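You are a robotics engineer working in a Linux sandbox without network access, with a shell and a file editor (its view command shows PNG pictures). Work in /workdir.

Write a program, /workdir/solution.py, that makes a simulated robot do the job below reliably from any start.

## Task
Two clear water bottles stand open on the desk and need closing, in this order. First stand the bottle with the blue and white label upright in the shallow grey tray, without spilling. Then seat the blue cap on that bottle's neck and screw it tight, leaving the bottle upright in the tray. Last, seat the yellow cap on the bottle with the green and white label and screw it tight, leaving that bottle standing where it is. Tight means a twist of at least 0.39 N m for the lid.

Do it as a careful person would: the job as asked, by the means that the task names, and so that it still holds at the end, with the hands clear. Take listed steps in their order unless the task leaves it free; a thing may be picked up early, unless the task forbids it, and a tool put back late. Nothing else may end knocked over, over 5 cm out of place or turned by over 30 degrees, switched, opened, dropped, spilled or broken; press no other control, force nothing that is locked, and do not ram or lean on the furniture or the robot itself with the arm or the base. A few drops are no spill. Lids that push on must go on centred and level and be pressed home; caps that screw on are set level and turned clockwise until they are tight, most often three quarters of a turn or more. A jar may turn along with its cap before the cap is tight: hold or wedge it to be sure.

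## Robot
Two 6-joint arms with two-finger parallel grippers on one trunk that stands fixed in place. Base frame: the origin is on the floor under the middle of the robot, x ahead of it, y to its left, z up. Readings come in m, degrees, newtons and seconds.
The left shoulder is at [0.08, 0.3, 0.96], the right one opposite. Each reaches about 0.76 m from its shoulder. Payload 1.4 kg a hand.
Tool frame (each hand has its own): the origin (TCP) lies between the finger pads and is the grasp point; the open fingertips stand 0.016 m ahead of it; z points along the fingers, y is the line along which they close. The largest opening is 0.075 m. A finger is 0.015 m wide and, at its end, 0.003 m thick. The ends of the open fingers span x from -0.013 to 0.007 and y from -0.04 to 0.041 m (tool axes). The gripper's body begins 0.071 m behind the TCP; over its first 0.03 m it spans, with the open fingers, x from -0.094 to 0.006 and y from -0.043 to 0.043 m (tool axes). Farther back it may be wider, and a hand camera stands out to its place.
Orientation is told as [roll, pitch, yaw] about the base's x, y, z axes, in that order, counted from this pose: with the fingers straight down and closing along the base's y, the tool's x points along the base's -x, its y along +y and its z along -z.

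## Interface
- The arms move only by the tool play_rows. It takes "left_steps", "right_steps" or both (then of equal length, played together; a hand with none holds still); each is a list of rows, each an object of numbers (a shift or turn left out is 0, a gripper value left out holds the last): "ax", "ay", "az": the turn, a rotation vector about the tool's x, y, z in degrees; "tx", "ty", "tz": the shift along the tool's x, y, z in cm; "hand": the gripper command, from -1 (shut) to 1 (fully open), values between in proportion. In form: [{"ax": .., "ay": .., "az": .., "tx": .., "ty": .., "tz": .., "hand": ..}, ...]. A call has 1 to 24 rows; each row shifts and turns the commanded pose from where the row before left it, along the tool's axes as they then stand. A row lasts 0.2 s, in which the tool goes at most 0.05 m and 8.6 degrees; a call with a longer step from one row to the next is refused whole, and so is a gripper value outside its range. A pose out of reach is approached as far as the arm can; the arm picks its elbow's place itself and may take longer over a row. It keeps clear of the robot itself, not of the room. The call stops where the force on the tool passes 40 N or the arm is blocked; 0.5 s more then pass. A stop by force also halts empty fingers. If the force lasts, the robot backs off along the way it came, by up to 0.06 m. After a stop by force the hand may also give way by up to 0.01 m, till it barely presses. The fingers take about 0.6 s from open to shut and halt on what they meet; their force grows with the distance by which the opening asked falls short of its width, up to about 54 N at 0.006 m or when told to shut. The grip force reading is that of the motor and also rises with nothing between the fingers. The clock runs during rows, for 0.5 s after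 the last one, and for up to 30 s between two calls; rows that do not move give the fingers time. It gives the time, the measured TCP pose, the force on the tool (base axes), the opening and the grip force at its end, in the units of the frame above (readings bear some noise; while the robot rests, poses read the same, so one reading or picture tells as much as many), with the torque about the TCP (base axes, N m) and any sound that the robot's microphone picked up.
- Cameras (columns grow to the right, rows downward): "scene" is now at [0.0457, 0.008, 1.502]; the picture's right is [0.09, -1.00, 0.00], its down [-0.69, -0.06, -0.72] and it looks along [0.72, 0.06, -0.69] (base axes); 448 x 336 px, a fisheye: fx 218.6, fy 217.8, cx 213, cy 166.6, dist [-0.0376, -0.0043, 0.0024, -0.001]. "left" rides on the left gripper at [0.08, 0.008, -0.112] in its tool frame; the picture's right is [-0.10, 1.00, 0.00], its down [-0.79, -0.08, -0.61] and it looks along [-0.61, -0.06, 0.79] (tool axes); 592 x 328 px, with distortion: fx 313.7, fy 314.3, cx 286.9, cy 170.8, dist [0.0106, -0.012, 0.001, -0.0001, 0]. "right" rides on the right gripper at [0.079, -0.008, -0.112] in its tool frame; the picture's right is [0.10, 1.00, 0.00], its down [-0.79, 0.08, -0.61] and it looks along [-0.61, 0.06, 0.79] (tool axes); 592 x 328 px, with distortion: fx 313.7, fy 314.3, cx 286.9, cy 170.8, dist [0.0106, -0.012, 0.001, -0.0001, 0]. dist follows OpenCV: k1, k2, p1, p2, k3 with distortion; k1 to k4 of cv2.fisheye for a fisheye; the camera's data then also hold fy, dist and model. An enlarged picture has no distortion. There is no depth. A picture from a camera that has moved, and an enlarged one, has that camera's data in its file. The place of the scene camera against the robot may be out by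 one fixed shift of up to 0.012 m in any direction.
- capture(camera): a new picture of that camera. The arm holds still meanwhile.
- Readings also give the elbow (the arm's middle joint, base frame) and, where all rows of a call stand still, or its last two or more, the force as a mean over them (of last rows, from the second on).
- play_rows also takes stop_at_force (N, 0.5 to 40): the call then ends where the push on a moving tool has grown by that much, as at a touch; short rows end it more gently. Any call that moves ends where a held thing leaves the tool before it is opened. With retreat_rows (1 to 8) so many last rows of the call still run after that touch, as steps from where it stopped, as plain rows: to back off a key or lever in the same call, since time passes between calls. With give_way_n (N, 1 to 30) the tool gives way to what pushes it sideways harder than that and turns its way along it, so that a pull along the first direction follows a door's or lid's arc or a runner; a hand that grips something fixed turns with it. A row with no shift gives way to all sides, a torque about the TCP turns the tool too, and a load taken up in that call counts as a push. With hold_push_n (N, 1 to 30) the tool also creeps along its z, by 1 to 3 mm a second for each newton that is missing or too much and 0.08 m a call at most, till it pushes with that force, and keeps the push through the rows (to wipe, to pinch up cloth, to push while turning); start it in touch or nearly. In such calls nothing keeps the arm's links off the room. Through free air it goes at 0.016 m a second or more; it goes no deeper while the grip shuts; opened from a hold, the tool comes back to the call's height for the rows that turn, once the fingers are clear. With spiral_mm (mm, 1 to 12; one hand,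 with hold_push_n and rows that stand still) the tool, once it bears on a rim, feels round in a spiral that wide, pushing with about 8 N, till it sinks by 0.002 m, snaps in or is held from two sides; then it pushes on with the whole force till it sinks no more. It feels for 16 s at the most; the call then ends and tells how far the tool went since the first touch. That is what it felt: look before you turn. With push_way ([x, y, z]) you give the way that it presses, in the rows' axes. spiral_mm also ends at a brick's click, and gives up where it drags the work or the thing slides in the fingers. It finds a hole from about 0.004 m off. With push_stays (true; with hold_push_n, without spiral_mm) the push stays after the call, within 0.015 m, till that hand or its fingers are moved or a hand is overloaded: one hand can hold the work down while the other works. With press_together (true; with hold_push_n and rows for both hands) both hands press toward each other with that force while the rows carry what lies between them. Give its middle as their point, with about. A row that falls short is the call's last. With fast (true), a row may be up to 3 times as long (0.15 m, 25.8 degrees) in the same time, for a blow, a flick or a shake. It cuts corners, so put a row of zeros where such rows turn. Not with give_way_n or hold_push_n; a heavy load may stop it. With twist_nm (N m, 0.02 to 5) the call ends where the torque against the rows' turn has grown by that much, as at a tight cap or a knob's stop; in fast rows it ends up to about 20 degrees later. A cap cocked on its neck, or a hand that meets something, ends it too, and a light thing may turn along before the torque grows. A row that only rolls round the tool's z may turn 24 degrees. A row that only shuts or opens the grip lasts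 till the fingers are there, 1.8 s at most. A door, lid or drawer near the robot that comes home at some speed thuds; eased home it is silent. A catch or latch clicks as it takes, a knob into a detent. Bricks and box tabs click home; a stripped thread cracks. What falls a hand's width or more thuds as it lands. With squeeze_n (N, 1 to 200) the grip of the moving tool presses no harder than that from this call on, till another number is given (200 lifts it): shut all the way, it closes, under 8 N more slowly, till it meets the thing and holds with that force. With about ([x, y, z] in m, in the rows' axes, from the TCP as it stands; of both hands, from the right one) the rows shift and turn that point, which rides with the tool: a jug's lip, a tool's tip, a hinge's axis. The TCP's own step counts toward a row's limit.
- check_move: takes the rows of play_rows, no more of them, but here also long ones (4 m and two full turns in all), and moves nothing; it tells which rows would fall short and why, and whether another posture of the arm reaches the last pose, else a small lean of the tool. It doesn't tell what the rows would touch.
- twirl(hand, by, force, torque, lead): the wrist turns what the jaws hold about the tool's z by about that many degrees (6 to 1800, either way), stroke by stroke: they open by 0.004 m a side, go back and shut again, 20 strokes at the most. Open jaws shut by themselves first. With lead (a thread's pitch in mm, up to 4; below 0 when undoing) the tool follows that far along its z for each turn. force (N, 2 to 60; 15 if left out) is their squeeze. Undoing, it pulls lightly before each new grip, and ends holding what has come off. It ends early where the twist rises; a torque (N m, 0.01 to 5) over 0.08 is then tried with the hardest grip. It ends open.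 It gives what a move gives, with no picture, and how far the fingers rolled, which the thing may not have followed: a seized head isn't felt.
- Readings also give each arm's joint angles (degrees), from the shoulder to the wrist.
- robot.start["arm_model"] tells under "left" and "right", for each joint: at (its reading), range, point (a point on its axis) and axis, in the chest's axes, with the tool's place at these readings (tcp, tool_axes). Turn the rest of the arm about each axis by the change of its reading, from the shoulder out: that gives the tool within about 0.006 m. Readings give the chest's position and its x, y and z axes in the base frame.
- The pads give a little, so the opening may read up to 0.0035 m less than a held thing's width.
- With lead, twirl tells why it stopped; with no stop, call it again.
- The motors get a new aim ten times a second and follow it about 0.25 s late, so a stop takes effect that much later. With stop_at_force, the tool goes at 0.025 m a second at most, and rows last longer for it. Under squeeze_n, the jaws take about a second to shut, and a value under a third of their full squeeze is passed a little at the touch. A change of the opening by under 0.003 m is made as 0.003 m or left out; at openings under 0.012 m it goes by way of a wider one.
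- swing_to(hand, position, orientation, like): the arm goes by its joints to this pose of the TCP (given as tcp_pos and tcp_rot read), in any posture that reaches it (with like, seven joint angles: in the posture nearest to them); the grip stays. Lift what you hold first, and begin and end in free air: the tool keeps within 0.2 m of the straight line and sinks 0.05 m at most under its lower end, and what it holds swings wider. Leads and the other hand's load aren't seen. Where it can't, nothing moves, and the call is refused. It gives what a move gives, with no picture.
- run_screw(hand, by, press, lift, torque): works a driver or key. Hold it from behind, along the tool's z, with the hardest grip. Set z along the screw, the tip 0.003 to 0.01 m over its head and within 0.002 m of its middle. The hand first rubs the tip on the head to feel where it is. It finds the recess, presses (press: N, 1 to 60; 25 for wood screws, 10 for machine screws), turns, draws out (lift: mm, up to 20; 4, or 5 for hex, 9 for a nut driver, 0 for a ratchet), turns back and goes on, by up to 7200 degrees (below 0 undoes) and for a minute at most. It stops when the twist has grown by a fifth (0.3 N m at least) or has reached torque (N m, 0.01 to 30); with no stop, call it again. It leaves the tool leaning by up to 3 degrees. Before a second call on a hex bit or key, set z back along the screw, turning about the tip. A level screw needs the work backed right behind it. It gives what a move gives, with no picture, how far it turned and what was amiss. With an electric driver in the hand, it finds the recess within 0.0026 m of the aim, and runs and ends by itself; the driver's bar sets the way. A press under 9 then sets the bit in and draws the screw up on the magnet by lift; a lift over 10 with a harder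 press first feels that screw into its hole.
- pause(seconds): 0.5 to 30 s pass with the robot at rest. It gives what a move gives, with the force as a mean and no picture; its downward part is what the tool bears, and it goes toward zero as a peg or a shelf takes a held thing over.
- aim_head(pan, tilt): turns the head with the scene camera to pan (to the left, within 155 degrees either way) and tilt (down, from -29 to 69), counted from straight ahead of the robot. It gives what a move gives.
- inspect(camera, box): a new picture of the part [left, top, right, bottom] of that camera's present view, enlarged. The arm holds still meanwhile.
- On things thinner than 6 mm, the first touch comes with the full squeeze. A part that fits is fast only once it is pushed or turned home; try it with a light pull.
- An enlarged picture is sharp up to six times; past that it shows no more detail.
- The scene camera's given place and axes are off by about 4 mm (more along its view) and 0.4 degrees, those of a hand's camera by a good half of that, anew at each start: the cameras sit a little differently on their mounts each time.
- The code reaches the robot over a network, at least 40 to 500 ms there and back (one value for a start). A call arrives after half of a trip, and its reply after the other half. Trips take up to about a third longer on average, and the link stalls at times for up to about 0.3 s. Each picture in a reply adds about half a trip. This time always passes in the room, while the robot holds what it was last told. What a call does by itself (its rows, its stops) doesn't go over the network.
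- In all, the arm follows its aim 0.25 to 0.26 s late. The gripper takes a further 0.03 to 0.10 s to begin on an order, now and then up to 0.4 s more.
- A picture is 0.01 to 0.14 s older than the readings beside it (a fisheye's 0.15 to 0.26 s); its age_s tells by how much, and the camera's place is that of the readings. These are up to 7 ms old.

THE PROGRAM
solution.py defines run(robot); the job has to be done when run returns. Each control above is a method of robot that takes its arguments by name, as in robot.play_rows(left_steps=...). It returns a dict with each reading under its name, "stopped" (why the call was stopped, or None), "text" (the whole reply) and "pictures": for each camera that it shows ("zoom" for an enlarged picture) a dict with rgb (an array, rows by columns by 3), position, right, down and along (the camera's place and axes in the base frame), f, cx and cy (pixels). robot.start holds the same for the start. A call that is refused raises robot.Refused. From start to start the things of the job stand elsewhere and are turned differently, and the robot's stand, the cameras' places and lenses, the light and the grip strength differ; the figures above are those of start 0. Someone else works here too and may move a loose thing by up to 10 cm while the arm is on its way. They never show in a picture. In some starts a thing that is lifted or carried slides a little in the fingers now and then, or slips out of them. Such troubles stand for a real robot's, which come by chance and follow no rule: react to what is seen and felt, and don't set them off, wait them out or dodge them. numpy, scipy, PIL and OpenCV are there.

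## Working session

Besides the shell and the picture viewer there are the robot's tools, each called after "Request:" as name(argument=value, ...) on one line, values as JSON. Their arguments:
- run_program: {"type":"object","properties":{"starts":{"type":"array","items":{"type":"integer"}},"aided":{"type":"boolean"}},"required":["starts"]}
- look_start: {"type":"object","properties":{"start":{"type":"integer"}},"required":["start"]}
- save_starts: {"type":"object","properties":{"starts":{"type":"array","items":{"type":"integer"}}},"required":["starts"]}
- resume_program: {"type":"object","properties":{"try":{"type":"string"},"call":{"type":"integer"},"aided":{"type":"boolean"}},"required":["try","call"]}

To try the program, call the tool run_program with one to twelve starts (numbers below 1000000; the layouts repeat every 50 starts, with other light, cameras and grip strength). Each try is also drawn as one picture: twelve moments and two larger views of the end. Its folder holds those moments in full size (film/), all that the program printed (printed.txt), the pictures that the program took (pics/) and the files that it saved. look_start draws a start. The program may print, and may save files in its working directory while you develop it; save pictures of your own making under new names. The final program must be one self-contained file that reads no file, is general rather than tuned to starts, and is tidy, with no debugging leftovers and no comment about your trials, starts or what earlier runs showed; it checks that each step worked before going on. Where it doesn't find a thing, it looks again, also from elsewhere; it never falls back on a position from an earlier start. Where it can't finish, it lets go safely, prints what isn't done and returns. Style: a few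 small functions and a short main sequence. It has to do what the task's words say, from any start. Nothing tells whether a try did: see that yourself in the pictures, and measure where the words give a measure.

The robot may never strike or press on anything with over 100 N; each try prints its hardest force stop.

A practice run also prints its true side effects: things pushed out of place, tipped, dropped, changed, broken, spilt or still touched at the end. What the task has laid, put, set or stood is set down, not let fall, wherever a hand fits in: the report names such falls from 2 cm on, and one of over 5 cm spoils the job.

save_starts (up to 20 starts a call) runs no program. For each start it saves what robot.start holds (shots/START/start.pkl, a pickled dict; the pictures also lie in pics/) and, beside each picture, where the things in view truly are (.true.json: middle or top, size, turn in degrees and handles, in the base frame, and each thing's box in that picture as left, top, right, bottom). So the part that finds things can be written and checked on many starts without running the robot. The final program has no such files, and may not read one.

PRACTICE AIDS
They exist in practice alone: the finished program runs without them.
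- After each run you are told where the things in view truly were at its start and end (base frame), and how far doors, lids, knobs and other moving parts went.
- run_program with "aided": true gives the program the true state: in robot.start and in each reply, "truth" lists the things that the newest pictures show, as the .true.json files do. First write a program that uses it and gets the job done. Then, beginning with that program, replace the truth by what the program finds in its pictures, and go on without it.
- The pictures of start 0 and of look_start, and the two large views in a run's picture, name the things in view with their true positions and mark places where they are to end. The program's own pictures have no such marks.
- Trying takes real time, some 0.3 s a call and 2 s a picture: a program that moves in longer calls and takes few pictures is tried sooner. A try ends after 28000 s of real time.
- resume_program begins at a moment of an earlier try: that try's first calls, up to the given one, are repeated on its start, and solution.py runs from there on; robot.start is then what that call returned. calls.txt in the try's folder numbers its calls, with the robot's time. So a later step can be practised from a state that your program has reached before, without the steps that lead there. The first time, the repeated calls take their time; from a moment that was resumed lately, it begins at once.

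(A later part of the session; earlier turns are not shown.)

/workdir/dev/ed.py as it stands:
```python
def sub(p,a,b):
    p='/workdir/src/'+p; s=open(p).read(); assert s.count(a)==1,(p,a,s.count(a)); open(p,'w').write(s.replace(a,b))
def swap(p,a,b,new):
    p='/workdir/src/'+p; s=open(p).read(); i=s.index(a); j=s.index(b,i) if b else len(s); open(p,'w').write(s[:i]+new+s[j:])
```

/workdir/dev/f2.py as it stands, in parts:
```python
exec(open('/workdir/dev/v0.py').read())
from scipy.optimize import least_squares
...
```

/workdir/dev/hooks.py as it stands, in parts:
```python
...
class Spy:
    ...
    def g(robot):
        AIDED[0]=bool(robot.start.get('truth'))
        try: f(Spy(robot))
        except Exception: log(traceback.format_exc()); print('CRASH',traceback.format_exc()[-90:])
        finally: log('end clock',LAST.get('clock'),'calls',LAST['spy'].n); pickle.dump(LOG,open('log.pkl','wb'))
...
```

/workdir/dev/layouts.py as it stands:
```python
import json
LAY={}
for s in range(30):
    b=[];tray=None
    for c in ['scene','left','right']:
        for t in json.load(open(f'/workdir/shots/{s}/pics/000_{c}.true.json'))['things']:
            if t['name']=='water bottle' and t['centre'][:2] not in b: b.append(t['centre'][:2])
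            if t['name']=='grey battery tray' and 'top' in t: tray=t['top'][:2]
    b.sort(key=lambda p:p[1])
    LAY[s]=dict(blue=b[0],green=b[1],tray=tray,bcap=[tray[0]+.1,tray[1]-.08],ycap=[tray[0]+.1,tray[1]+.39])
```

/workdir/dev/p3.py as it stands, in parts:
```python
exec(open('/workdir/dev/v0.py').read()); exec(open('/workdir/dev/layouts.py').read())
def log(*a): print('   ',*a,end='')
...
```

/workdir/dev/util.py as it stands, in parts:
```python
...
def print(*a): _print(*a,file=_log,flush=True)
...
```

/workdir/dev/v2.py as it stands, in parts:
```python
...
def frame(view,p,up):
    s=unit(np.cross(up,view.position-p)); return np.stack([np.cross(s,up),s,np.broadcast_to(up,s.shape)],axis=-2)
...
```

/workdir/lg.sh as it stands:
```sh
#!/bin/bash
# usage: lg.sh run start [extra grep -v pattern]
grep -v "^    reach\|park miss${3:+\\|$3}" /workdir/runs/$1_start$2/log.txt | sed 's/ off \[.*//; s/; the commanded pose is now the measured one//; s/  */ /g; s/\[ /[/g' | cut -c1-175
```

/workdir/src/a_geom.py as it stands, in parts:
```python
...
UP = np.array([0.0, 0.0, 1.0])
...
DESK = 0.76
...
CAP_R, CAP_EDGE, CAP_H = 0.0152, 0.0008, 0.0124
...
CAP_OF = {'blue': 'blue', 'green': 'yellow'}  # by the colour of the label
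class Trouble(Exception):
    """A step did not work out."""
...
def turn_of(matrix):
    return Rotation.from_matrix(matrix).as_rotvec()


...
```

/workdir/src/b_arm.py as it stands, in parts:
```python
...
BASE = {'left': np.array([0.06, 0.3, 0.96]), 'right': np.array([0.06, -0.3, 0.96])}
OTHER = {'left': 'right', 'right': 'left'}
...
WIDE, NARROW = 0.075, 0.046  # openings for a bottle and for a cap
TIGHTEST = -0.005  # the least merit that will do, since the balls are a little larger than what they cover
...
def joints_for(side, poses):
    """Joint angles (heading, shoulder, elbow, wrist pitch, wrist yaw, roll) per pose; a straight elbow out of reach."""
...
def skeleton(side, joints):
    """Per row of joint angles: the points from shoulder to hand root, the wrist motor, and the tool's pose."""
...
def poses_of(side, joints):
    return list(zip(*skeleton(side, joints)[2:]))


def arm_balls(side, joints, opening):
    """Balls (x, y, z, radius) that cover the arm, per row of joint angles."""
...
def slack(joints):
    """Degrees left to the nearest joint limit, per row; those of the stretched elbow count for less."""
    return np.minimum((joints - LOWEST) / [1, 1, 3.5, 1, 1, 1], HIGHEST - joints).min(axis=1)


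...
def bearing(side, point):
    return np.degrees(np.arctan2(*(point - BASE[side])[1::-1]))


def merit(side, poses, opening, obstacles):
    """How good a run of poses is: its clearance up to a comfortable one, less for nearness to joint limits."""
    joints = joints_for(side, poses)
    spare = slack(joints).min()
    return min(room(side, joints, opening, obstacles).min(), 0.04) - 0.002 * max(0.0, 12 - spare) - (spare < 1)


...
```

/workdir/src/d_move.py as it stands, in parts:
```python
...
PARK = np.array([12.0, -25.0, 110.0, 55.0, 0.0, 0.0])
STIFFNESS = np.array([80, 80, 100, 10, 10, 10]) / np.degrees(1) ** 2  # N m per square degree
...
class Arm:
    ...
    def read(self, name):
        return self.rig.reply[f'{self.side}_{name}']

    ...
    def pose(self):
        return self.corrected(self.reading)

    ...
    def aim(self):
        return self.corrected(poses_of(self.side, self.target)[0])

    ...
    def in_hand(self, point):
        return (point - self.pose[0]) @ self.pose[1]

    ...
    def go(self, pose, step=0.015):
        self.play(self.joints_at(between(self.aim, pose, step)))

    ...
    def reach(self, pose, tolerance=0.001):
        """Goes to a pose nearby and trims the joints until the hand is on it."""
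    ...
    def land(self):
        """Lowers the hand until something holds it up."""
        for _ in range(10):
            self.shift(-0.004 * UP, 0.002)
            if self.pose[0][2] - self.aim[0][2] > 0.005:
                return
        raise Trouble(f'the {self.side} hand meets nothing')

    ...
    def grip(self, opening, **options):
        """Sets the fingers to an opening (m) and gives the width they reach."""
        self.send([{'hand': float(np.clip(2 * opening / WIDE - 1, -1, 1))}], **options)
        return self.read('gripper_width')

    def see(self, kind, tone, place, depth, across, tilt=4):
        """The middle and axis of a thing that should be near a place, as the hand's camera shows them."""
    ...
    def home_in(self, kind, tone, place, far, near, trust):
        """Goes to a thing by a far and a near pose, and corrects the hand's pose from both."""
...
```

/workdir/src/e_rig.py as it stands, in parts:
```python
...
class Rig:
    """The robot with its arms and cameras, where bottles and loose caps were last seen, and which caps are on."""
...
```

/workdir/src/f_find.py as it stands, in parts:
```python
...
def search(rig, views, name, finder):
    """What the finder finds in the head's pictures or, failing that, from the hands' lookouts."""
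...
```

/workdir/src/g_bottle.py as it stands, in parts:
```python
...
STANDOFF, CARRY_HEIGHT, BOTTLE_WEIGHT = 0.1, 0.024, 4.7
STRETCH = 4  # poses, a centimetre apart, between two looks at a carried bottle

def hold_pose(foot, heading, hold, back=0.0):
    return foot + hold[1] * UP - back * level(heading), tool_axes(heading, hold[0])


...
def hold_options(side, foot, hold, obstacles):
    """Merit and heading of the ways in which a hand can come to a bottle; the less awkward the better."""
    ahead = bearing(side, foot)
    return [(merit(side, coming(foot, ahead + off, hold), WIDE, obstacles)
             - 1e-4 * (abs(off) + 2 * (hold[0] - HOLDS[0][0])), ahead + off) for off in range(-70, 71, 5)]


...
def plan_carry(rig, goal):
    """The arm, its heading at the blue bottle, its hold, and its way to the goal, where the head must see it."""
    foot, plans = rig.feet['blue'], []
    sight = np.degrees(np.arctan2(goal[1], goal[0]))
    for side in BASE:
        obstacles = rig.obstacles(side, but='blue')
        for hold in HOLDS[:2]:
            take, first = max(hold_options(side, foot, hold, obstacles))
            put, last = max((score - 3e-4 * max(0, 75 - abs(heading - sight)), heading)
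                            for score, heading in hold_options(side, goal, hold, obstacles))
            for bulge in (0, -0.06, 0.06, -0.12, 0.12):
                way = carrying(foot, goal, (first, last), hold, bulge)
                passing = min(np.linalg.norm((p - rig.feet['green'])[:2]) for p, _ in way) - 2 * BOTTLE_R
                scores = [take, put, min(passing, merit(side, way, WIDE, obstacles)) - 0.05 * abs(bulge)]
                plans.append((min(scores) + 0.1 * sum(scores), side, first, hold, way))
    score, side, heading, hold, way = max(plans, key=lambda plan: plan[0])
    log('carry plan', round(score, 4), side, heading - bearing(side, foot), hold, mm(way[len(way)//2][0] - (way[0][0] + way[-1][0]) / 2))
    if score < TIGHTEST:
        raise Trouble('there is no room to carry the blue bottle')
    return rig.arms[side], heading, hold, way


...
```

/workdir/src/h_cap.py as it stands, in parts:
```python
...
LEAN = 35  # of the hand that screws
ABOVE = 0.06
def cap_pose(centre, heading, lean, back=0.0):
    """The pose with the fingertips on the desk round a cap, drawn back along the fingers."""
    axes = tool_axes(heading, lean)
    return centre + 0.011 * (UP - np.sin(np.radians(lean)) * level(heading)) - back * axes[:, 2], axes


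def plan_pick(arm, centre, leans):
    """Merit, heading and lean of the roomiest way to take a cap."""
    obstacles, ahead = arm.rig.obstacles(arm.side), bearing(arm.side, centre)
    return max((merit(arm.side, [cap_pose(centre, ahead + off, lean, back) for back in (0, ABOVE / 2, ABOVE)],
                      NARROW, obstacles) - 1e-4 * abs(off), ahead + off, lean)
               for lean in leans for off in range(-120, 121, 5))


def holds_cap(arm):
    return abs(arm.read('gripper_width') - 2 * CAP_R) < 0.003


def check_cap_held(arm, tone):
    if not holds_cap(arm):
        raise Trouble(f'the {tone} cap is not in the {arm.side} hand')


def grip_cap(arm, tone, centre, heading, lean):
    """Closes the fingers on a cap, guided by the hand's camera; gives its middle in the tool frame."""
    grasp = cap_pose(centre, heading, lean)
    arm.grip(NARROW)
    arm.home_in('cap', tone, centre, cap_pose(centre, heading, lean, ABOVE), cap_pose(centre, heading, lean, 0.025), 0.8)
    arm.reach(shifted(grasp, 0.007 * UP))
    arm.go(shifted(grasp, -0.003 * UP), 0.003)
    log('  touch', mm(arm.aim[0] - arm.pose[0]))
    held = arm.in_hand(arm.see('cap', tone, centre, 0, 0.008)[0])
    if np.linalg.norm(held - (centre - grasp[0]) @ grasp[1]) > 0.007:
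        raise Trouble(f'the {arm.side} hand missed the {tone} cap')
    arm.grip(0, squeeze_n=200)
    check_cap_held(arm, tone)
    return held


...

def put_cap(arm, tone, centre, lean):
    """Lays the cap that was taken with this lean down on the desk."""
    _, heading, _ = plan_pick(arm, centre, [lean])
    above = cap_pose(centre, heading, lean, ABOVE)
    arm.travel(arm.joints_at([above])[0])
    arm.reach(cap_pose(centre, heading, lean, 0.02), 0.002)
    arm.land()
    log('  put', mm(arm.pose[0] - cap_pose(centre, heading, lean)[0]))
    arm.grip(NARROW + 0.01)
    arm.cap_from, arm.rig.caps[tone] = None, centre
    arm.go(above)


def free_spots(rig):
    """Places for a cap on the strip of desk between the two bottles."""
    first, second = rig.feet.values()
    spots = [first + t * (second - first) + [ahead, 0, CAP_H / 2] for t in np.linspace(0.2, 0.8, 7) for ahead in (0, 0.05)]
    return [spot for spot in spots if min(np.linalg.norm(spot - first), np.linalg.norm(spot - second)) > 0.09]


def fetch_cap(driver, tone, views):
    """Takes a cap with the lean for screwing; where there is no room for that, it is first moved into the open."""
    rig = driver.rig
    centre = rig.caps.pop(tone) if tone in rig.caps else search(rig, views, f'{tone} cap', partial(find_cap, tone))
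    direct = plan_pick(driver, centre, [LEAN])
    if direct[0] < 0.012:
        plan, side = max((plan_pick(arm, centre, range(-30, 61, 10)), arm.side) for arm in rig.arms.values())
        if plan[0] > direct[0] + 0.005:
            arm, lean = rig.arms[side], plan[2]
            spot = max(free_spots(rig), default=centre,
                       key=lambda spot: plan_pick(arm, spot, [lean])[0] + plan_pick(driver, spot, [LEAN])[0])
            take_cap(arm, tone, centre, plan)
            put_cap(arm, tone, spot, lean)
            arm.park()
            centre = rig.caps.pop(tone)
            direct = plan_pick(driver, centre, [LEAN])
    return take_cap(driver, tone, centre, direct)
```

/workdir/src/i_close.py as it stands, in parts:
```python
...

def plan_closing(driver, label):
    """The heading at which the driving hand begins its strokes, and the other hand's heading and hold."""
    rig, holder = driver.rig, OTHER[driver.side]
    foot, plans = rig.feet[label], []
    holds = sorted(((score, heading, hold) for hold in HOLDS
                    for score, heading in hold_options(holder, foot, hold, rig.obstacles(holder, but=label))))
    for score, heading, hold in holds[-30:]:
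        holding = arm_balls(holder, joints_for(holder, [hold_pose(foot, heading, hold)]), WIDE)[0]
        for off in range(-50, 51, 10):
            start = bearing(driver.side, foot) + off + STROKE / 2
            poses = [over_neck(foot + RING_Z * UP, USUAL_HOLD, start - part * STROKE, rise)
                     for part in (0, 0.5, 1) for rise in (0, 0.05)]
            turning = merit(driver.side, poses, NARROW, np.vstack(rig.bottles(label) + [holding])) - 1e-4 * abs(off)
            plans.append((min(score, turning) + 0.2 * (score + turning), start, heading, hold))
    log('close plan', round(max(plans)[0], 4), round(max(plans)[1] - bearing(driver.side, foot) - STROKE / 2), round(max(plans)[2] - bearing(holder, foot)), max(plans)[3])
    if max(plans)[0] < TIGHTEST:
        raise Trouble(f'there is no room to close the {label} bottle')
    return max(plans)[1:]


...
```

```bash
cd /workdir && cat > /tmp/t.py <<'E'
exec(open('/workdir/dev/v0.py').read())
def bend(side,pose,w=4.7):
    j=joints_for(side,[pose])[0]; h=skeleton(side,j+np.vstack([np.zeros(6),np.eye(6)]))[2][:,2]; sag=w*(h[1:]-h[0])/STIFFNESS
    a,b=poses_of(side,[j,j+sag]); return f'{np.degrees(np.linalg.norm(turn_of(a[1]@b[1].T))):4.1f}/{slack(j[None])[0]:4.0f}'
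for hold in ((75,.1),(60,.1),(45,.1)):
    print(hold)
    for r in (.33,.4,.5,.6,.67,.72):
        f=BASE['right']*[1,1,0]+[r,0,DESK]
        print('  r',r,[bend('right',hold_pose(f,off,hold)) for off in (0,20,30,40,50,60,70)])
exec(open('/workdir/dev/layouts.py').read())
print([ (round(np.hypot(l['blue'][0]-.06,l['blue'][1]+.3),2),round(np.hypot(l['blue'][0]-.06,l['blue'][1]-.3),2),round(np.hypot(l['tray'][0]-.06,l['tray'][1]+.3),2)) for l in LAY.values()].__repr__().replace('np.float64',''))
E
python3 /tmp/t.py
```

```text
(75, 0.1)
  r 0.33 [' 7.6/  -9', ' 6.8/  -5', ' 6.1/  -1', ' 5.3/   6', ' 4.8/  16', ' 4.4/  13', ' 3.7/   3']
  r 0.4 [' 8.0/   7', ' 7.3/  10', ' 6.7/  15', ' 5.9/  21', ' 5.3/  22', ' 4.8/  15', ' 4.2/  13']
  r 0.5 [' 8.5/  28', ' 7.9/  32', ' 7.4/  32', ' 6.7/  30', ' 6.0/  26', ' 5.4/  18', ' 4.8/  13']
  r 0.6 [' 8.9/  26', ' 8.5/  25', ' 8.0/  24', ' 7.3/  22', ' 6.6/  19', ' 5.9/  14', ' 5.3/   0']
  r 0.67 [' 9.3/  19', ' 8.8/  18', ' 8.3/  16', ' 7.7/  13', ' 7.0/   8', ' 6.2/   0', ' 5.4/   0']
  r 0.72 [' 9.5/  13', ' 9.1/  10', ' 8.6/   7', ' 8.0/   0', ' 7.2/   0', ' 6.3/   0', ' 5.5/   0']
(60, 0.1)
  r 0.33 [' 6.9/   2', ' 6.4/   5', ' 5.8/   9', ' 5.2/  15', ' 4.6/  23', ' 4.1/  29', ' 3.5/  24']
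  r 0.4 [' 7.2/  17', ' 6.7/  20', ' 6.2/  24', ' 5.7/  30', ' 5.0/  32', ' 4.5/  29', ' 3.9/  26']
  r 0.5 [' 7.6/  31', ' 7.2/  30', ' 6.8/  29', ' 6.2/  27', ' 5.6/  25', ' 5.0/  22', ' 4.4/  17']
  r 0.6 [' 8.0/  23', ' 7.7/  22', ' 7.3/  20', ' 6.7/  18', ' 6.2/  14', ' 5.5/   8', ' 4.7/   0']
  r 0.67 [' 8.3/  14', ' 8.0/  13', ' 7.6/  10', ' 7.1/   5', ' 6.4/   0', ' 5.7/   0', ' 4.9/   0']
  r 0.72 [' 8.5/   0', ' 8.2/   0', ' 7.7/   0', ' 7.1/   0', ' 6.5/   0', ' 5.7/   0', ' 4.9/   0']
(45, 0.1)
  r 0.33 [' 5.6/  16', ' 5.3/  19', ' 5.0/  22', ' 4.5/  26', ' 4.0/  31', ' 3.5/  32', ' 3.0/  30']
  r 0.4 [' 5.9/  32', ' 5.6/  33', ' 5.3/  33', ' 4.9/  31', ' 4.4/  30', ' 3.9/  28', ' 3.4/  25']
  r 0.5 [' 6.3/  27', ' 6.0/  26', ' 5.7/  25', ' 5.3/  23', ' 4.9/  21', ' 4.4/  19', ' 3.8/  15']
  r 0.6 [' 6.7/  17', ' 6.4/  15', ' 6.2/  14', ' 5.8/  11', ' 5.3/   7', ' 4.7/   0', ' 4.1/   0']
  r 0.67 [' 6.9/   0', ' 6.7/   0', ' 6.3/   0', ' 5.9/   0', ' 5.4/   0', ' 4.8/   0', ' 4.1/   0']
  r 0.72 [' 6.9/   0', ' 6.7/   0', ' 6.4/   0', ' 5.9/   0', ' 5.4/   0', ' 4.8/   0', ' 4.2/   0']
[((0.67), (0.59), (0.49)), ((0.49), (0.57), (0.4)), ((0.57), (0.63), (0.43)), ((0.61), (0.59), (0.44)), ((0.73), (0.59), (0.46)), ((0.57), (0.53), (0.4)), ((0.49), (0.49), (0.33)), ((0.58), (0.5), (0.42)), ((0.56), (0.56), (0.42)), ((0.59), (0.57), (0.35)), ((0.57), (0.55), (0.42)), ((0.5), (0.53), (0.42)), ((0.62), (0.51), (0.4)), ((0.52), (0.57), (0.33)), ((0.5), (0.5), (0.42)), ((0.59), (0.56), (0.46)), ((0.59), (0.44), (0.35)), ((0.57), (0.56), (0.4)), ((0.65), (0.58), (0.4)), ((0.55), (0.6), (0.4)), ((0.61), (0.64), (0.43)), ((0.66), (0.56), (0.44)), ((0.63), (0.59), (0.44)), ((0.52), (0.51), (0.37)), ((0.6), (0.58), (0.4)), ((0.53), (0.59), (0.4)), ((0.63), (0.51), (0.42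)), ((0.52), (0.57), (0.4)), ((0.62), (0.59), (0.46)), ((0.59), (0.57), (0.35))]
```

```bash
cd /workdir && ./lg.sh 027 16 "stops so far" | sed -n '/close plan/,/TROUBLE/p' | sed 's/ cap \[[^]]*\] \[[^]]*\]//; s/ bottle \[[^]]*\]//' | cut -c1-130; for s in 0 8 16 12 3 6; do echo -n "$s: "; ./lg.sh 027 $s | grep "landed\|PEEK seated\|TROUBLE" | awk '{if($1=="landed")printf "%s ",$2; else printf "| "}'; echo; done
```

```text
close plan 0.0437 0 0 (90, 0.13)
 route left 41 [113.8 59.8 59.8]
 see [9.1 6.3 -12.1] [2.3 0.4] [0.65 0.59 0.39 0.19 0.2 ] tool [-2.8 11.8 102.3]
 see [-1. 0.6 0.7] [1.1 -0.5] [0.66 0.6 0.24 0.1 0.12] tool [10. -0.4 56.4]
 width 0.0632 miss [1. 0. -0.9]
 route right 21 [187.3 42.1 42.1]
 see ring [103] [-8.7 -6.6 -6.9] [3.5 -0.5] [0.78 0.75 0.8 ] tool [18.9 -50.6 66.3]
 see ring [106] [2.8 1.8 3.6] [2.1 -3. ] [0.76 0.78 0.8 ] tool [16.5 -2.4 39.8]
 see [-0.8 0.4] [0.83 0.59 0.43] tool [0.1 -1.5 11.1]
 landed 973.3 [-1.8 -3.5 -6.2]
 gap [117] left/down [0.2 13.9] [0.76 0.52 0.48] [0.8 0.78 0.46] z 973.5 miss [-0.6 -4.5 -9.3]
 PEEK sweep [117] tilt 3 yaw 89.0 | cap along/left/rise [-0.5 5. 12. ] tilt 3 rel 131.0
 landed 980.5 [-3. -3.1 -9. ]
 gap [128] left/down [-2. 23.9] [0.75 0.58 0.34] [0.7 0.68 0.33] z 980.6 miss [-6.6 -4.5 -12. ]
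 PEEK sweep [128] tilt 3 yaw 91.0 | cap along/left/rise [9.4 4.5 19. ] tilt 5 rel 130.0
 landed 980.3 [-1.8 -0.9 -5.7]
 gap [138] left/down [0.5 17.7] [0.81 0.25 0.37] [0.79 0.72 0.38] z 979.0 miss [-4.5 -1.9 -7.3]
 PEEK sweep [138] tilt 2 yaw 90.0 | cap along/left/rise [1.6 4.2 17. ] tilt 4 rel 131.0
 landed 980.0 [-2.4 -1.8 -5.4]
 gap [147] left/down [0.6 23.8] [0.78 0.51 0.48] [0.7 0.7 0.33] z 980.1 miss [-4. -1.8 -8.4]
 PEEK sweep [147] tilt 1 yaw 90.0 | cap along/left/rise [7.3 5.3 18. ] tilt 4 rel 131.0
 landed 980.3 [-0.8 -0.8 -5.7]
 gap [156] left/down [1.8 19.8] [0.78 0.53 0.47] [0.79 0.71 0.35] z 978.9 miss [-3.6 -3. -7.2]
 PEEK sweep [156] tilt 1 yaw 90.0 | cap along/left/rise [1.6 4.2 17. ] tilt 4 rel 131.0
 landed 979.6 [-1.9 -2.2 -5. ]
 gap [164] left/down [1. 17.7] [0.8 0.27 0.38] [0.79 0.73 0.36] z 978.8 miss [-2.6 -2.4 -7.1]
 PEEK sweep [164] tilt 1 yaw 90.0 | cap along/left/rise [2.3 3.4 17. ] tilt 4 rel 131.0
 landed 979.7 [-0.4 -0.4 -5.1]
 gap [176] left/down [-0.3 21.2] [0.83 0.28 0.38] [0.72 0.7 0.32] z 979.9 miss [-1.5 -1.8 -8.2]
 PEEK sweep [176] tilt 1 yaw 90.0 | cap along/left/rise [6.5 3.2 18. ] tilt 4 rel 131.0
 route right 33 [12.5 12.5 73.6]
 put [1. -11. 3.9]
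 route right 32 [70. 70. 171.9]
 route left 39 [60.1 60.1 121.9]
TROUBLE the blue cap does not go onto the neck
close plan 0.0436 0 0 (90, 0.13)
 route left 41 [113.8 59.8 59.8]
 see [7.3 9.8 -13.4] [2.9 -0.8] [0.63 0.65 0.28 0.2 0.2 ] tool [-3.4 13.6 99.3]
 see [-0.4 -1.8 0.3] [0.9 -0. ] [0.64 0.62 0.26 0.13 0.13] tool [10.6 -0.8 58.2]
 width 0.0632 miss [0.2 1.4 -1.4]
 route right 20 [191.1 42.4 42.4]
 see ring [233] [-8.4 -5.9 -6.7] [4.2 -0.3] [0.77 0.75 0.79] tool [19.2 -47.6 69.5]
 see ring [237] [2.4 1.6 3.8] [2.2 -2.9] [0.75 0.78 0.8 ] tool [20.2 0.2 39.9]
 see [-0.2 -0.5] [0.84 0.67 0.53] tool [1.8 -1.9 11.7]
 landed 973.8 [-0.4 -2.4 -6.8]
 gap [249] left/down [-0.6 13.6] [0.81 0.63 0.52] [0.8 0.78 0.48] z 973.9 miss [-1. -2.9 -9.7]
 PEEK sweep [249] tilt 2 yaw 91.0 | cap along/left/rise [0.9 3.5 11. ] tilt 2 rel 152.0
 landed 979.9 [-4.2 -2.1 -7.9]
 gap [257] left/down [-6.6 30.5] [0.85 0.62 0.5 ] [0.5 0.55 0.43] z 980.0 miss [-5.8 -3.4 -10.9]
 PEEK sweep [257] tilt 2 yaw 90.0 | cap along/left/rise [21.3 1.9 18. ] tilt 3 rel 154.0
 landed 980.1 [-1.5 -0.4 -6.1]
 gap [266] left/down [2.7 19.9] [0.84 0.62 0.56] [0.8 0.74 0.47] z 979.6 miss [-5.2 -1.5 -8.5]
 PEEK sweep [266] tilt 2 yaw 91.0 | cap along/left/rise [1.7 5.6 17. ] tilt 4 rel 153.0
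 landed 980.1 [-5.4 -2.3 -5.9]
 gap [276] left/down [0.9 20.3] [0.83 0.61 0.52] [0.79 0.72 0.4 ] z 979.5 miss [-4.8 -2.2 -8.2]
 PEEK sweep [276] tilt 1 yaw 91.0 | cap along/left/rise [1.6 4.2 17. ] tilt 3 rel 153.0
 landed 979.9 [-4.6 -2.8 -5.7]
 gap [285] left/down [-0.6 13.7] [0.82 0.64 0.55] [0.8 0.76 0.45] z 974.2 miss [-4.2 -2.8 -3. ]
 PEEK sweep [285] tilt 2 yaw 91.0 | cap along/left/rise [1.6 4.2 12. ] tilt 3 rel 152.0
 PEEK seated [287] tilt 2 yaw 91.0 | cap along/left/rise [1.6 4.2 12. ] tilt 3 rel 152.0 | l miss [-1.2 1.5 -1.9] | r miss [-0.4 -
 stroke 49 False 0.0304
 PEEK turned [289] tilt 1 yaw 91.0 | cap along/left/rise [0.1 2.8 11. ] tilt 1 rel 103.0 | l miss [-1.1 1.7 -1.6] | r miss [-1.5 3
 see [1.2 0.7] [0.82 0.73 0.68] tool [1.3 -3. 7.2]
 stroke 49 False 0.0306
 PEEK turned [300] tilt 1 yaw 90.0 | cap along/left/rise [-1.4 0.1 10. ] tilt 1 rel 55.0 | l miss [-0.7 1.9 -1.6] | r miss [0.8 4.
 see [1.8 -0.8] [0.82 0.74 0.64] tool [-0.5 0. 9.8]
 stroke 50 False 0.0306
 PEEK turned [308] tilt 1 yaw 90.0 | cap along/left/rise [-1.4 0.1 10. ] tilt 1 rel 5.0 | l miss [-0.4 2.3 -1.8] | r miss [1.4 5.5
 see [1.3 -1.3] [0.81 0.73 0.67] tool [-1.6 -0.1 10.2]
 stroke 50 False 0.0304
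 PEEK turned [315] tilt 1 yaw 90.0 | cap along/left/rise [-1.4 0.1 9. ] tilt 1 rel 315.0 | l miss [-0.1 2.5 -1.4] | r miss [1.4 5.
 see [-0.3 -2.2] [0.78 0.69 0.63] tool [-3.2 1. 12.6]
 stroke 50 False 0.0304
 PEEK turned [323] tilt 1 yaw 90.0 | cap along/left/rise [-2.1 0.8 9. ] tilt 1 rel 265.0 | l miss [0.7 3. -1.9] | r miss [-0.2 6.4
 see [0.9 -1.5] [0.82 0.75 0.6 ] tool [1.5 -1.1 8.3]
 [329] play_rows stopped in row 9 (right hand): the torque grew by the amount asked
 stroke 26 True 0.0304
 PEEK turned [330] tilt 1 yaw 89.0 | cap along/left/rise [-0.7 0.7 8. ] tilt 1 rel 241.0 | l miss [-0. 0. 0.] | r miss [-0. -0. -0
 see [1.5 -0.6] [0.82 0.67 0.64] tool [1.5 2.3 8. ]
 [337] play_rows stopped in row 3 (right hand): the torque grew by the amount asked
 stroke 1 True 0.0303
 PEEK turned [338] tilt 1 yaw 88.0 | cap along/left/rise [-0.6 2.2 8. ] tilt 1 rel 241.0 | l miss [-0. 0. 0.] | r miss [-0. 0. 0.]
 gap [339] left/down [-0.7 10.4] [0.81 0.65 0.32] [0.79 0.77 0.52] z 971.1 miss [-0. 0. 0.]
 route right 17 [30.9 30.9 177.4]
 route left 39 [56.4 56.4 121.1]
 find blue [398.3 -162.1 849.5] [0.7 -0.6] [0.28 0.44 0.33 0.76 0.65]
 find green [402.8 249.9 849.5] [0. -0.2] [0.36 0.34 0.25 0.58 0.33]
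 find cap yellow [483.6 229.3 766.2] [0.54 0.66 0.58]
pick plan left 0.014 55 -10
 route left 29 [122.6 28.8 28.8]
 see [6.4 7.9] [0.48 0.68 0.49] tool [2.8 5.2 65. ]
 see [4. 2.1] [0.57 0.76 0.55] tool [1.5 -2.4 37. ]
 touch [-1.1 0.3 -1.4]
 see [4. -2.7] [0.54 0.76 0.68] tool [5. -1.9 12.2]
 [368] play_rows left hand out of reach, approached as far as the arm can: row 7 (row 7: joint 4 at its end (1 is at the shoulder)
 route left 17 [35.1 35.1 67.5]
 put [0.5 0.7 1.2]
 [382] play_rows left hand out of reach, approached as far as the arm can: row 4 (row 4: joint 4 at its end (1 is at the shoulder)
 route left 39 [67.5 67.5 111.8]
pick plan left 0.04 0 35
 route left 29 [122.4 42.8 42.8]
 see [2.8 -0.8] [0.63 0.63 0.4 ] tool [16.1 4. 66.7]
 see [0.5 -1.9] [0.67 0.55 0.44] tool [0.4 1.5 37. ]
 touch [0.7 -0.4 -0.1]
 see [0.6 0.1] [0.67 0.36 0.45] tool [-1. -1.4 10.8]
 route left 29 [51.4 51.4 120.2]
close plan 0.0427 0 0 (90, 0.13)
 route right 39 [170.2 43.1 59.8]
 see [1.2 -7. -17.3] [3.1 0.9] [0.76 0.75 0.84 0.13 0.12] tool [2.8 -5. 99.3]
 see [4. 0. 2.8] [-2. -2.9] [0.58 0.59 0.69 0.01 0.22] tool [7.3 -5. 59.5]
 width 0.0602 miss [-0. -0.3 -1.8]
 route left 15 [127.6 45. 45. ]
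 see ring [410] [-2.5 6. -10.7] [7.3 -1.4] [0.65 0.59 0.59] tool [7.6 -46.4 76.6]
 see ring [413] [-0.3 -0.1 2.8] [2.5 -2.5] [0.76 0.75 0.72] tool [19.1 -1.7 37.4]
 see [-0.5 0.3] [0.73 0.67 0.55] tool [-1.6 1.4 10.6]
 landed 980.8 [-5. 2. -8.6]
 gap [423] left/down [-2.1 26.9] [0.81 0.69 0.52] [0.72 0.6 0.36] z 980.9 miss [-8. 1.1 -11.6]
 PEEK sweep [423] tilt 0 yaw 144.0 | cap along/left/rise [11.5 -3.4 18. ] tilt 3 rel 129.0
 landed 980.6 [-2.4 -0.2 -5.7]
 gap [432] left/down [0.2 13.1] [0.77 0.66 0.53] [0.74 0.73 0.58] z 974.5 miss [-5.2 -0.8 -2.6]
 PEEK sweep [432] tilt 1 yaw 144.0 | cap along/left/rise [-1.6 1.5 11. ] tilt 1 rel 129.0
 PEEK seated [434] tilt 1 yaw 144.0 | cap along/left/rise [-1. 0.3 11. ] tilt 1 rel 129.0 | l miss [-1.1 -0.3 -5.6] | r miss [-0. 
 stroke 49 False 0.0303
 PEEK turned [436] tilt 1 yaw 144.0 | cap along/left/rise [-1.2 -0.7 11. ] tilt 1 rel 81.0 | l miss [-2.1 3.2 -5.5] | r miss [-0.5
 see [-0.2 -1.3] [0.79 0.71 0.63] tool [-2.1 -3.3 9.4]
 stroke 49 False 0.0303
 PEEK turned [444] tilt 2 yaw 144.0 | cap along/left/rise [-4.1 0.2 11. ] tilt 2 rel 31.0 | l miss [1.8 4.2 -0.2] | r miss [0.6 -2
 see [-2. -2.5] [0.76 0.71 0.58] tool [1.9 -0.5 8.1]
 stroke 49 False 0.0304
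 PEEK turned [453] tilt 2 yaw 144.0 | cap along/left/rise [-3.4 -1.1 10. ] tilt 2 rel 341.0 | l miss [2. 3.7 -0.2] | r miss [-0. -
 see [-1.5 -2.7] [0.77 0.7 0.57] tool [-1.7 0.5 7.7]
 stroke 49 False 0.0304
 PEEK turned [464] tilt 2 yaw 144.0 | cap along/left/rise [-4.4 -0.8 10. ] tilt 3 rel 292.0 | l miss [2.1 3.1 -1.6] | r miss [-0. 
 see [-1.7 -1.9] [0.76 0.72 0.55] tool [-0.7 0.8 9.3]
 stroke 49 False 0.0304
 PEEK turned [471] tilt 3 yaw 144.0 | cap along/left/rise [-4.4 -0.8 9. ] tilt 3 rel 243.0 | l miss [2.6 3.3 0.2] | r miss [0.6 -2
 see [-2.1 -2.6] [0.75 0.71 0.54] tool [-0.8 0.9 9.7]
 [477] play_rows stopped in row 5 (left hand): the torque grew by the amount asked
 stroke 12 True 0.0306
 PEEK turned [478] tilt 3 yaw 143.0 | cap along/left/rise [-5.4 -0.5 9. ] tilt 3 rel 231.0 | l miss [0. -0. -0.] | r miss [0. -0. 
 see [-1.7 -1.8] [0.68 0.71 0.58] tool [2.5 2.1 6.8]
 [485] play_rows stopped in row 3 (left hand): the torque grew by the amount asked
 stroke 3 True 0.0304
 PEEK turned [486] tilt 3 yaw 143.0 | cap along/left/rise [-4.1 0.2 9. ] tilt 3 rel 228.0 | l miss [0. 0. 0.] | r miss [0. 0. -0.]
 gap [487] left/down [0.2 10.2] [0.7 0.67 0.51] [0.75 0.68 0.55] z 971.6 miss [0. 0. 0.]
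 route left 17 [33.8 33.8 122.1]
 route right 37 [57.2 54.3 173.9]
 PEEK end [498] tilt 0 yaw 143.0 | cap along/left/rise [0. 0. 9.] tilt 0 rel 227.0
end clock 942.7 calls 498
0: | 982.0 981.5 | 983.7 985.2 | 
8: 980.1 | | | | | | | | 
16: 973.3 980.5 980.3 980.0 980.3 979.6 979.7 | 973.8 979.9 980.1 980.1 979.9 | 980.8 980.6 | 
12: | 980.6 981.1 | 981.7 983.0 | 
3: | | 975.1 981.9 982.2 982.3 | 983.2 983.5 | 
6: 975.1 981.2 | 981.0 984.4 980.8 974.4 | | | | | | | | 
```

```bash
cd /workdir && cat > /tmp/e.py <<'E'
exec(open('/workdir/dev/ed.py').read())
# carry off-axis
swap('g_bottle.py',"            take, first = max(hold_options","            for bulge in",'''            take, first = max((score - 4e-4 * max(0, ASKANCE - abs(heading - bearing(side, foot))), heading)
                              for score, heading in hold_options(side, foot, hold, obstacles))
            put, last = max((score - 3e-4 * max(0, 75 - abs(heading - sight)), heading)
                            for score, heading in hold_options(side, goal, hold, obstacles))
''')
sub('g_bottle.py','''STRETCH = 4 ''','''ASKANCE = 45  # degrees between hand and arm, which shorten the bottle's lever on the soft wrist
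STRETCH = 4 ''')
# caps
swap('h_cap.py','def plan_pick(','def holds_cap(','''def plan_pick(arm, centre, leans, also=()):
    """Merit, heading and lean of the roomiest way to take a cap, with some obstacles that are still to come."""
    obstacles, ahead = np.vstack([arm.rig.obstacles(arm.side), *also]), bearing(arm.side, centre)
    return max((merit(arm.side, [cap_pose(centre, ahead + off, lean, back) for back in (0, ABOVE / 2, ABOVE)],
                      NARROW, obstacles) - 1e-4 * abs(off), ahead + off, lean)
               for lean in leans for off in range(-120, 121, 5))


''')
swap('h_cap.py','def grip_cap(','def put_cap(','''def come_to_cap(arm, tone, centre, heading, lean):
    """Brings the open fingers round a cap, guided by the hand's camera."""
    far, near = (cap_pose(centre, heading, lean, back) for back in (ABOVE, 0.025))
    arm.grip(NARROW)
    arm.home_in('cap', tone, centre, far, near, 0.8)
    arm.reach(cap_pose(centre + 0.005 * UP, heading, lean))


def take_cap(arm, tone, centre, plan):
    """Picks a cap off the desk; gives its middle in the tool frame."""
    score, heading, lean = plan
    log('pick plan', arm.side, round(score, 4), round(heading - bearing(arm.side, centre)), lean)
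    if score < TIGHTEST:
        raise Trouble(f'there is no room to take the {tone} cap')
    come_to_cap(arm, tone, centre, heading, lean)
    grasp = cap_pose(centre, heading, lean)
    arm.land()
    log('  touch', mm(arm.pose[0] - grasp[0]), mm(arm.aim[0] - arm.pose[0]))
    held = arm.in_hand(arm.see('cap', tone, centre, 0, 0.01)[0])
    if np.linalg.norm(held - (centre - grasp[0]) @ grasp[1]) > 0.007:
        raise Trouble(f'the {arm.side} hand missed the {tone} cap')
    arm.grip(0, squeeze_n=200)
    check_cap_held(arm, tone)
    arm.cap_from = tone, centre, lean
    arm.go(cap_pose(centre, heading, lean, ABOVE), 0.008)
    check_cap_held(arm, tone)
    return held


''')
swap('h_cap.py','def fetch_cap(',None,'''def cap_in_reach(driver, tone, views, holding):
    """The place of a cap, after moving it into the open if it cannot be taken there with the lean for screwing."""
    rig = driver.rig
    centre = rig.caps.pop(tone) if tone in rig.caps else search(rig, views, f'{tone} cap', partial(find_cap, tone))
    direct = plan_pick(driver, centre, [LEAN], [holding])[0]
    if direct > 0.012:
        return centre
    plan, side = max((plan_pick(arm, centre, range(-30, 41, 10)), arm.side) for arm in rig.arms.values())
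    arm, lean = rig.arms[side], plan[2]
    score, spot = max(((min(plan_pick(arm, spot, [lean])[0], plan_pick(driver, spot, [LEAN], [holding])[0]), spot)
                       for spot in free_spots(rig)), key=lambda option: option[0], default=(-1, centre))
    log('free spot', round(direct, 4), round(plan[0], 4), round(score, 4), mm(spot))
    if min(plan[0], score) < direct + 0.005:
        return centre
    take_cap(arm, tone, centre, plan)
    put_cap(arm, tone, spot, lean)
    arm.park()
    return rig.caps.pop(tone)
''')
sub('i_close.py','''def plan_closing(''','''def holder_balls(side, foot, heading, hold):
    return arm_balls(side, joints_for(side, [hold_pose(foot, heading, hold)]), WIDE)[0]


def plan_closing(''')
sub('i_close.py','holding = arm_balls(holder, joints_for(holder, [hold_pose(foot, heading, hold)]), WIDE)[0]','holding = holder_balls(holder, foot, heading, hold)')
E
python3 /tmp/e.py && cat > dev/q1.py <<'E'
exec(open('/workdir/dev/v0.py').read()); exec(open('/workdir/dev/layouts.py').read())
def log(*a): OUT.append(' '.join(str(x) for x in a))
def mm(v): return np.round(1000*np.asarray(v,float)).astype(int)
class A:
    def __init__(s,rig,side): s.rig,s.side=rig,side; s.joints=PARK*([1]*6 if side=='left' else [-1,1,1,1,-1,-1])
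    def read(s,n): return .075
    def park(s): pass
def take_cap(arm,tone,centre,plan): log('MOVE',arm.side,round(plan[1]-bearing(arm.side,centre)),plan[2])
def put_cap(arm,tone,spot,lean): arm.rig.caps[tone]=spot
for s,l in LAY.items():
    OUT=[]; g=Rig.__new__(Rig); g.arms={k:A(g,k) for k in BASE}; P=lambda k,z=0:np.r_[l[k],DESK+z]
    g.feet={'blue':P('blue'),'green':P('green')}; g.caps={'blue':P('bcap',CAP_H/2),'yellow':P('ycap',CAP_H/2)}
    try: arm,h,hold,way=plan_carry(g,P('tray')); OUT[-1]=OUT[-1][6:]+' last %d'%(np.degrees(np.arctan2(*way[-1][1][1::-1,2]))-bearing(arm.side,P('tray')))
    except Trouble as t: log(t)
    g.feet['blue']=P('tray')
    for label,side in(('blue','right'),('green','left')):
        d=g.arms[side]; st,h,hold=plan_closing(d,label); OUT.pop(); hb=holder_balls(OTHER[side],g.feet[label],h,hold)
        c=cap_in_reach(d,CAP_OF[label],None,hb); p=plan_pick(d,c,[LEAN],[hb]); log(label[0],round(p[0],3),round(p[1]-bearing(side,c)),'(%.3f)'%plan_pick(d,c,[LEAN])[0])
    print(s,' | '.join(OUT))
E
time python3 dev/q1.py
```

```text
0 plan 0.0458 left 45.0 (75, 0.1) [0 0 0] last -45 | b 0.025 45 (0.025) | free spot -0.0275 -0.0007 -0.0043 [530  58 766] | MOVE left 55 40 | g -0.004 65 (0.040)
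1 plan 0.0467 right 45.0 (75, 0.1) [0 0 0] last 40 | b 0.03 90 (0.030) | g 0.04 0 (0.040)
2 plan 0.045 right 60.0 (75, 0.1) [0 0 0] last 40 | b 0.025 50 (0.025) | g 0.04 0 (0.040)
3 plan 0.0467 right 45.0 (75, 0.1) [0 0 0] last 40 | b 0.025 45 (0.025) | free spot -0.0024 0.034 0.0053 [475 -69 766] | MOVE left 60 40 | g 0.005 -25 (0.028)
4 plan 0.0466 left 45.0 (75, 0.1) [0 0 0] last -45 | b 0.026 40 (0.026) | free spot -0.0303 0.0125 0.0163 [540  65 766] | MOVE left -110 -30 | g 0.016 55 (0.040)
5 plan 0.0216 right 60.0 (75, 0.1) [0 0 0] last 40 | b 0.03 90 (0.030) | g 0.04 0 (0.040)
6 plan 0.0438 right 45.0 (75, 0.1) [0 0 0] last 45 | b 0.027 90 (0.027) | g 0.018 -90 (0.018)
7 plan 0.0467 right 45.00000000000001 (75, 0.1) [0 0 0] last 40 | b 0.032 85 (0.032) | free spot -0.0297 0.0153 0.0128 [491  64 766] | MOVE left -95 -30 | g 0.013 65 (0.040)
8 plan 0.0467 right 44.99999999999999 (75, 0.1) [0 0 0] last 40 | b 0.032 85 (0.032) | free spot -0.0055 0.0191 -0.003 [429  44 766] | g -0.005 -85 (-0.004)
9 plan 0.0466 right 45.0 (75, 0.1) [0 0 0] last 45 | b 0.031 90 (0.031) | g 0.04 0 (0.040)
10 plan 0.0467 right 45.0 (75, 0.1) [0 0 0] last 40 | b 0.032 85 (0.032) | g 0.04 0 (0.040)
11 plan 0.0461 right 49.99999999999999 (75, 0.1) [0 0 0] last 40 | b 0.032 85 (0.032) | g 0.04 0 (0.040)
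12 plan 0.0467 right 45.0 (75, 0.1) [0 0 0] last 40 | b 0.03 90 (0.030) | g 0.026 -60 (0.026)
13 plan 0.0463 left 45.0 (75, 0.1) [0 0 0] last -45 | b 0.027 90 (0.027) | free spot 0.0102 0.0355 0.0191 [418  -3 766] | MOVE left -45 0 | g 0.019 -90 (0.040)
14 plan 0.0467 right 44.99999999999999 (75, 0.1) [0 0 0] last 40 | b 0.032 85 (0.032) | g 0.04 0 (0.040)
15 plan 0.0467 right 45.0 (75, 0.1) [0 0 0] last 40 | b 0.026 40 (0.026) | g 0.037 -30 (0.037)
16 plan 0.0466 right 44.99999999999999 (75, 0.1) [0 0 0] last 45 | b 0.031 90 (0.031) | free spot -0.0267 0.0126 -0.0037 [438   4 766] | MOVE left 55 -10 | g -0.004 70 (0.040)
17 plan 0.0467 right 44.99999999999999 (75, 0.1) [0 0 0] last 40 | b 0.03 90 (0.030) | g 0.013 -85 (0.013)
18 plan 0.0467 right 45.00000000000001 (75, 0.1) [0 0 0] last 40 | b 0.03 90 (0.030) | g 0.038 -25 (0.037)
19 plan 0.0467 right 45.0 (75, 0.1) [0 0 0] last 40 | b 0.03 90 (0.030) | g 0.015 -85 (0.016)
20 plan 0.0417 right 55.0 (75, 0.1) [0 0 0] last 40 | b 0.025 50 (0.025) | g 0.04 0 (0.040)
21 plan 0.0467 right 44.99999999999999 (75, 0.1) [0 0 0] last 40 | b 0.025 45 (0.025) | g 0.037 -30 (0.037)
22 plan 0.0467 right 44.99999999999999 (75, 0.1) [0 0 0] last 40 | b 0.025 45 (0.025) | g 0.038 -15 (0.038)
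23 plan 0.0466 right 45.0 (75, 0.1) [0 0 0] last 45 | b 0.032 85 (0.032) | g 0.037 -10 (0.037)
24 plan 0.0467 right 45.0 (75, 0.1) [0 0 0] last 40 | b 0.03 90 (0.030) | g 0.03 -65 (0.030)
25 plan 0.0467 right 45.0 (75, 0.1) [0 0 0] last 40 | b 0.03 90 (0.030) | g 0.04 0 (0.040)
26 plan 0.0467 right 45.0 (75, 0.1) [0 0 0] last 40 | b 0.032 85 (0.032) | g 0.034 -55 (0.035)
27 plan 0.0467 right 45.00000000000001 (75, 0.1) [0 0 0] last 40 | b 0.03 90 (0.030) | g 0.04 0 (0.040)
28 plan 0.0409 right 55.0 (80, 0.11) [ 48 -36   0] last 40 | b 0.026 40 (0.026) | g 0.04 0 (0.040)
29 plan 0.0466 right 45.0 (75, 0.1) [0 0 0] last 45 | b 0.031 90 (0.031) | g 0.034 -65 (0.034)
real	1m3.584s
user	1m2.809s
sys	0m0.630s
```

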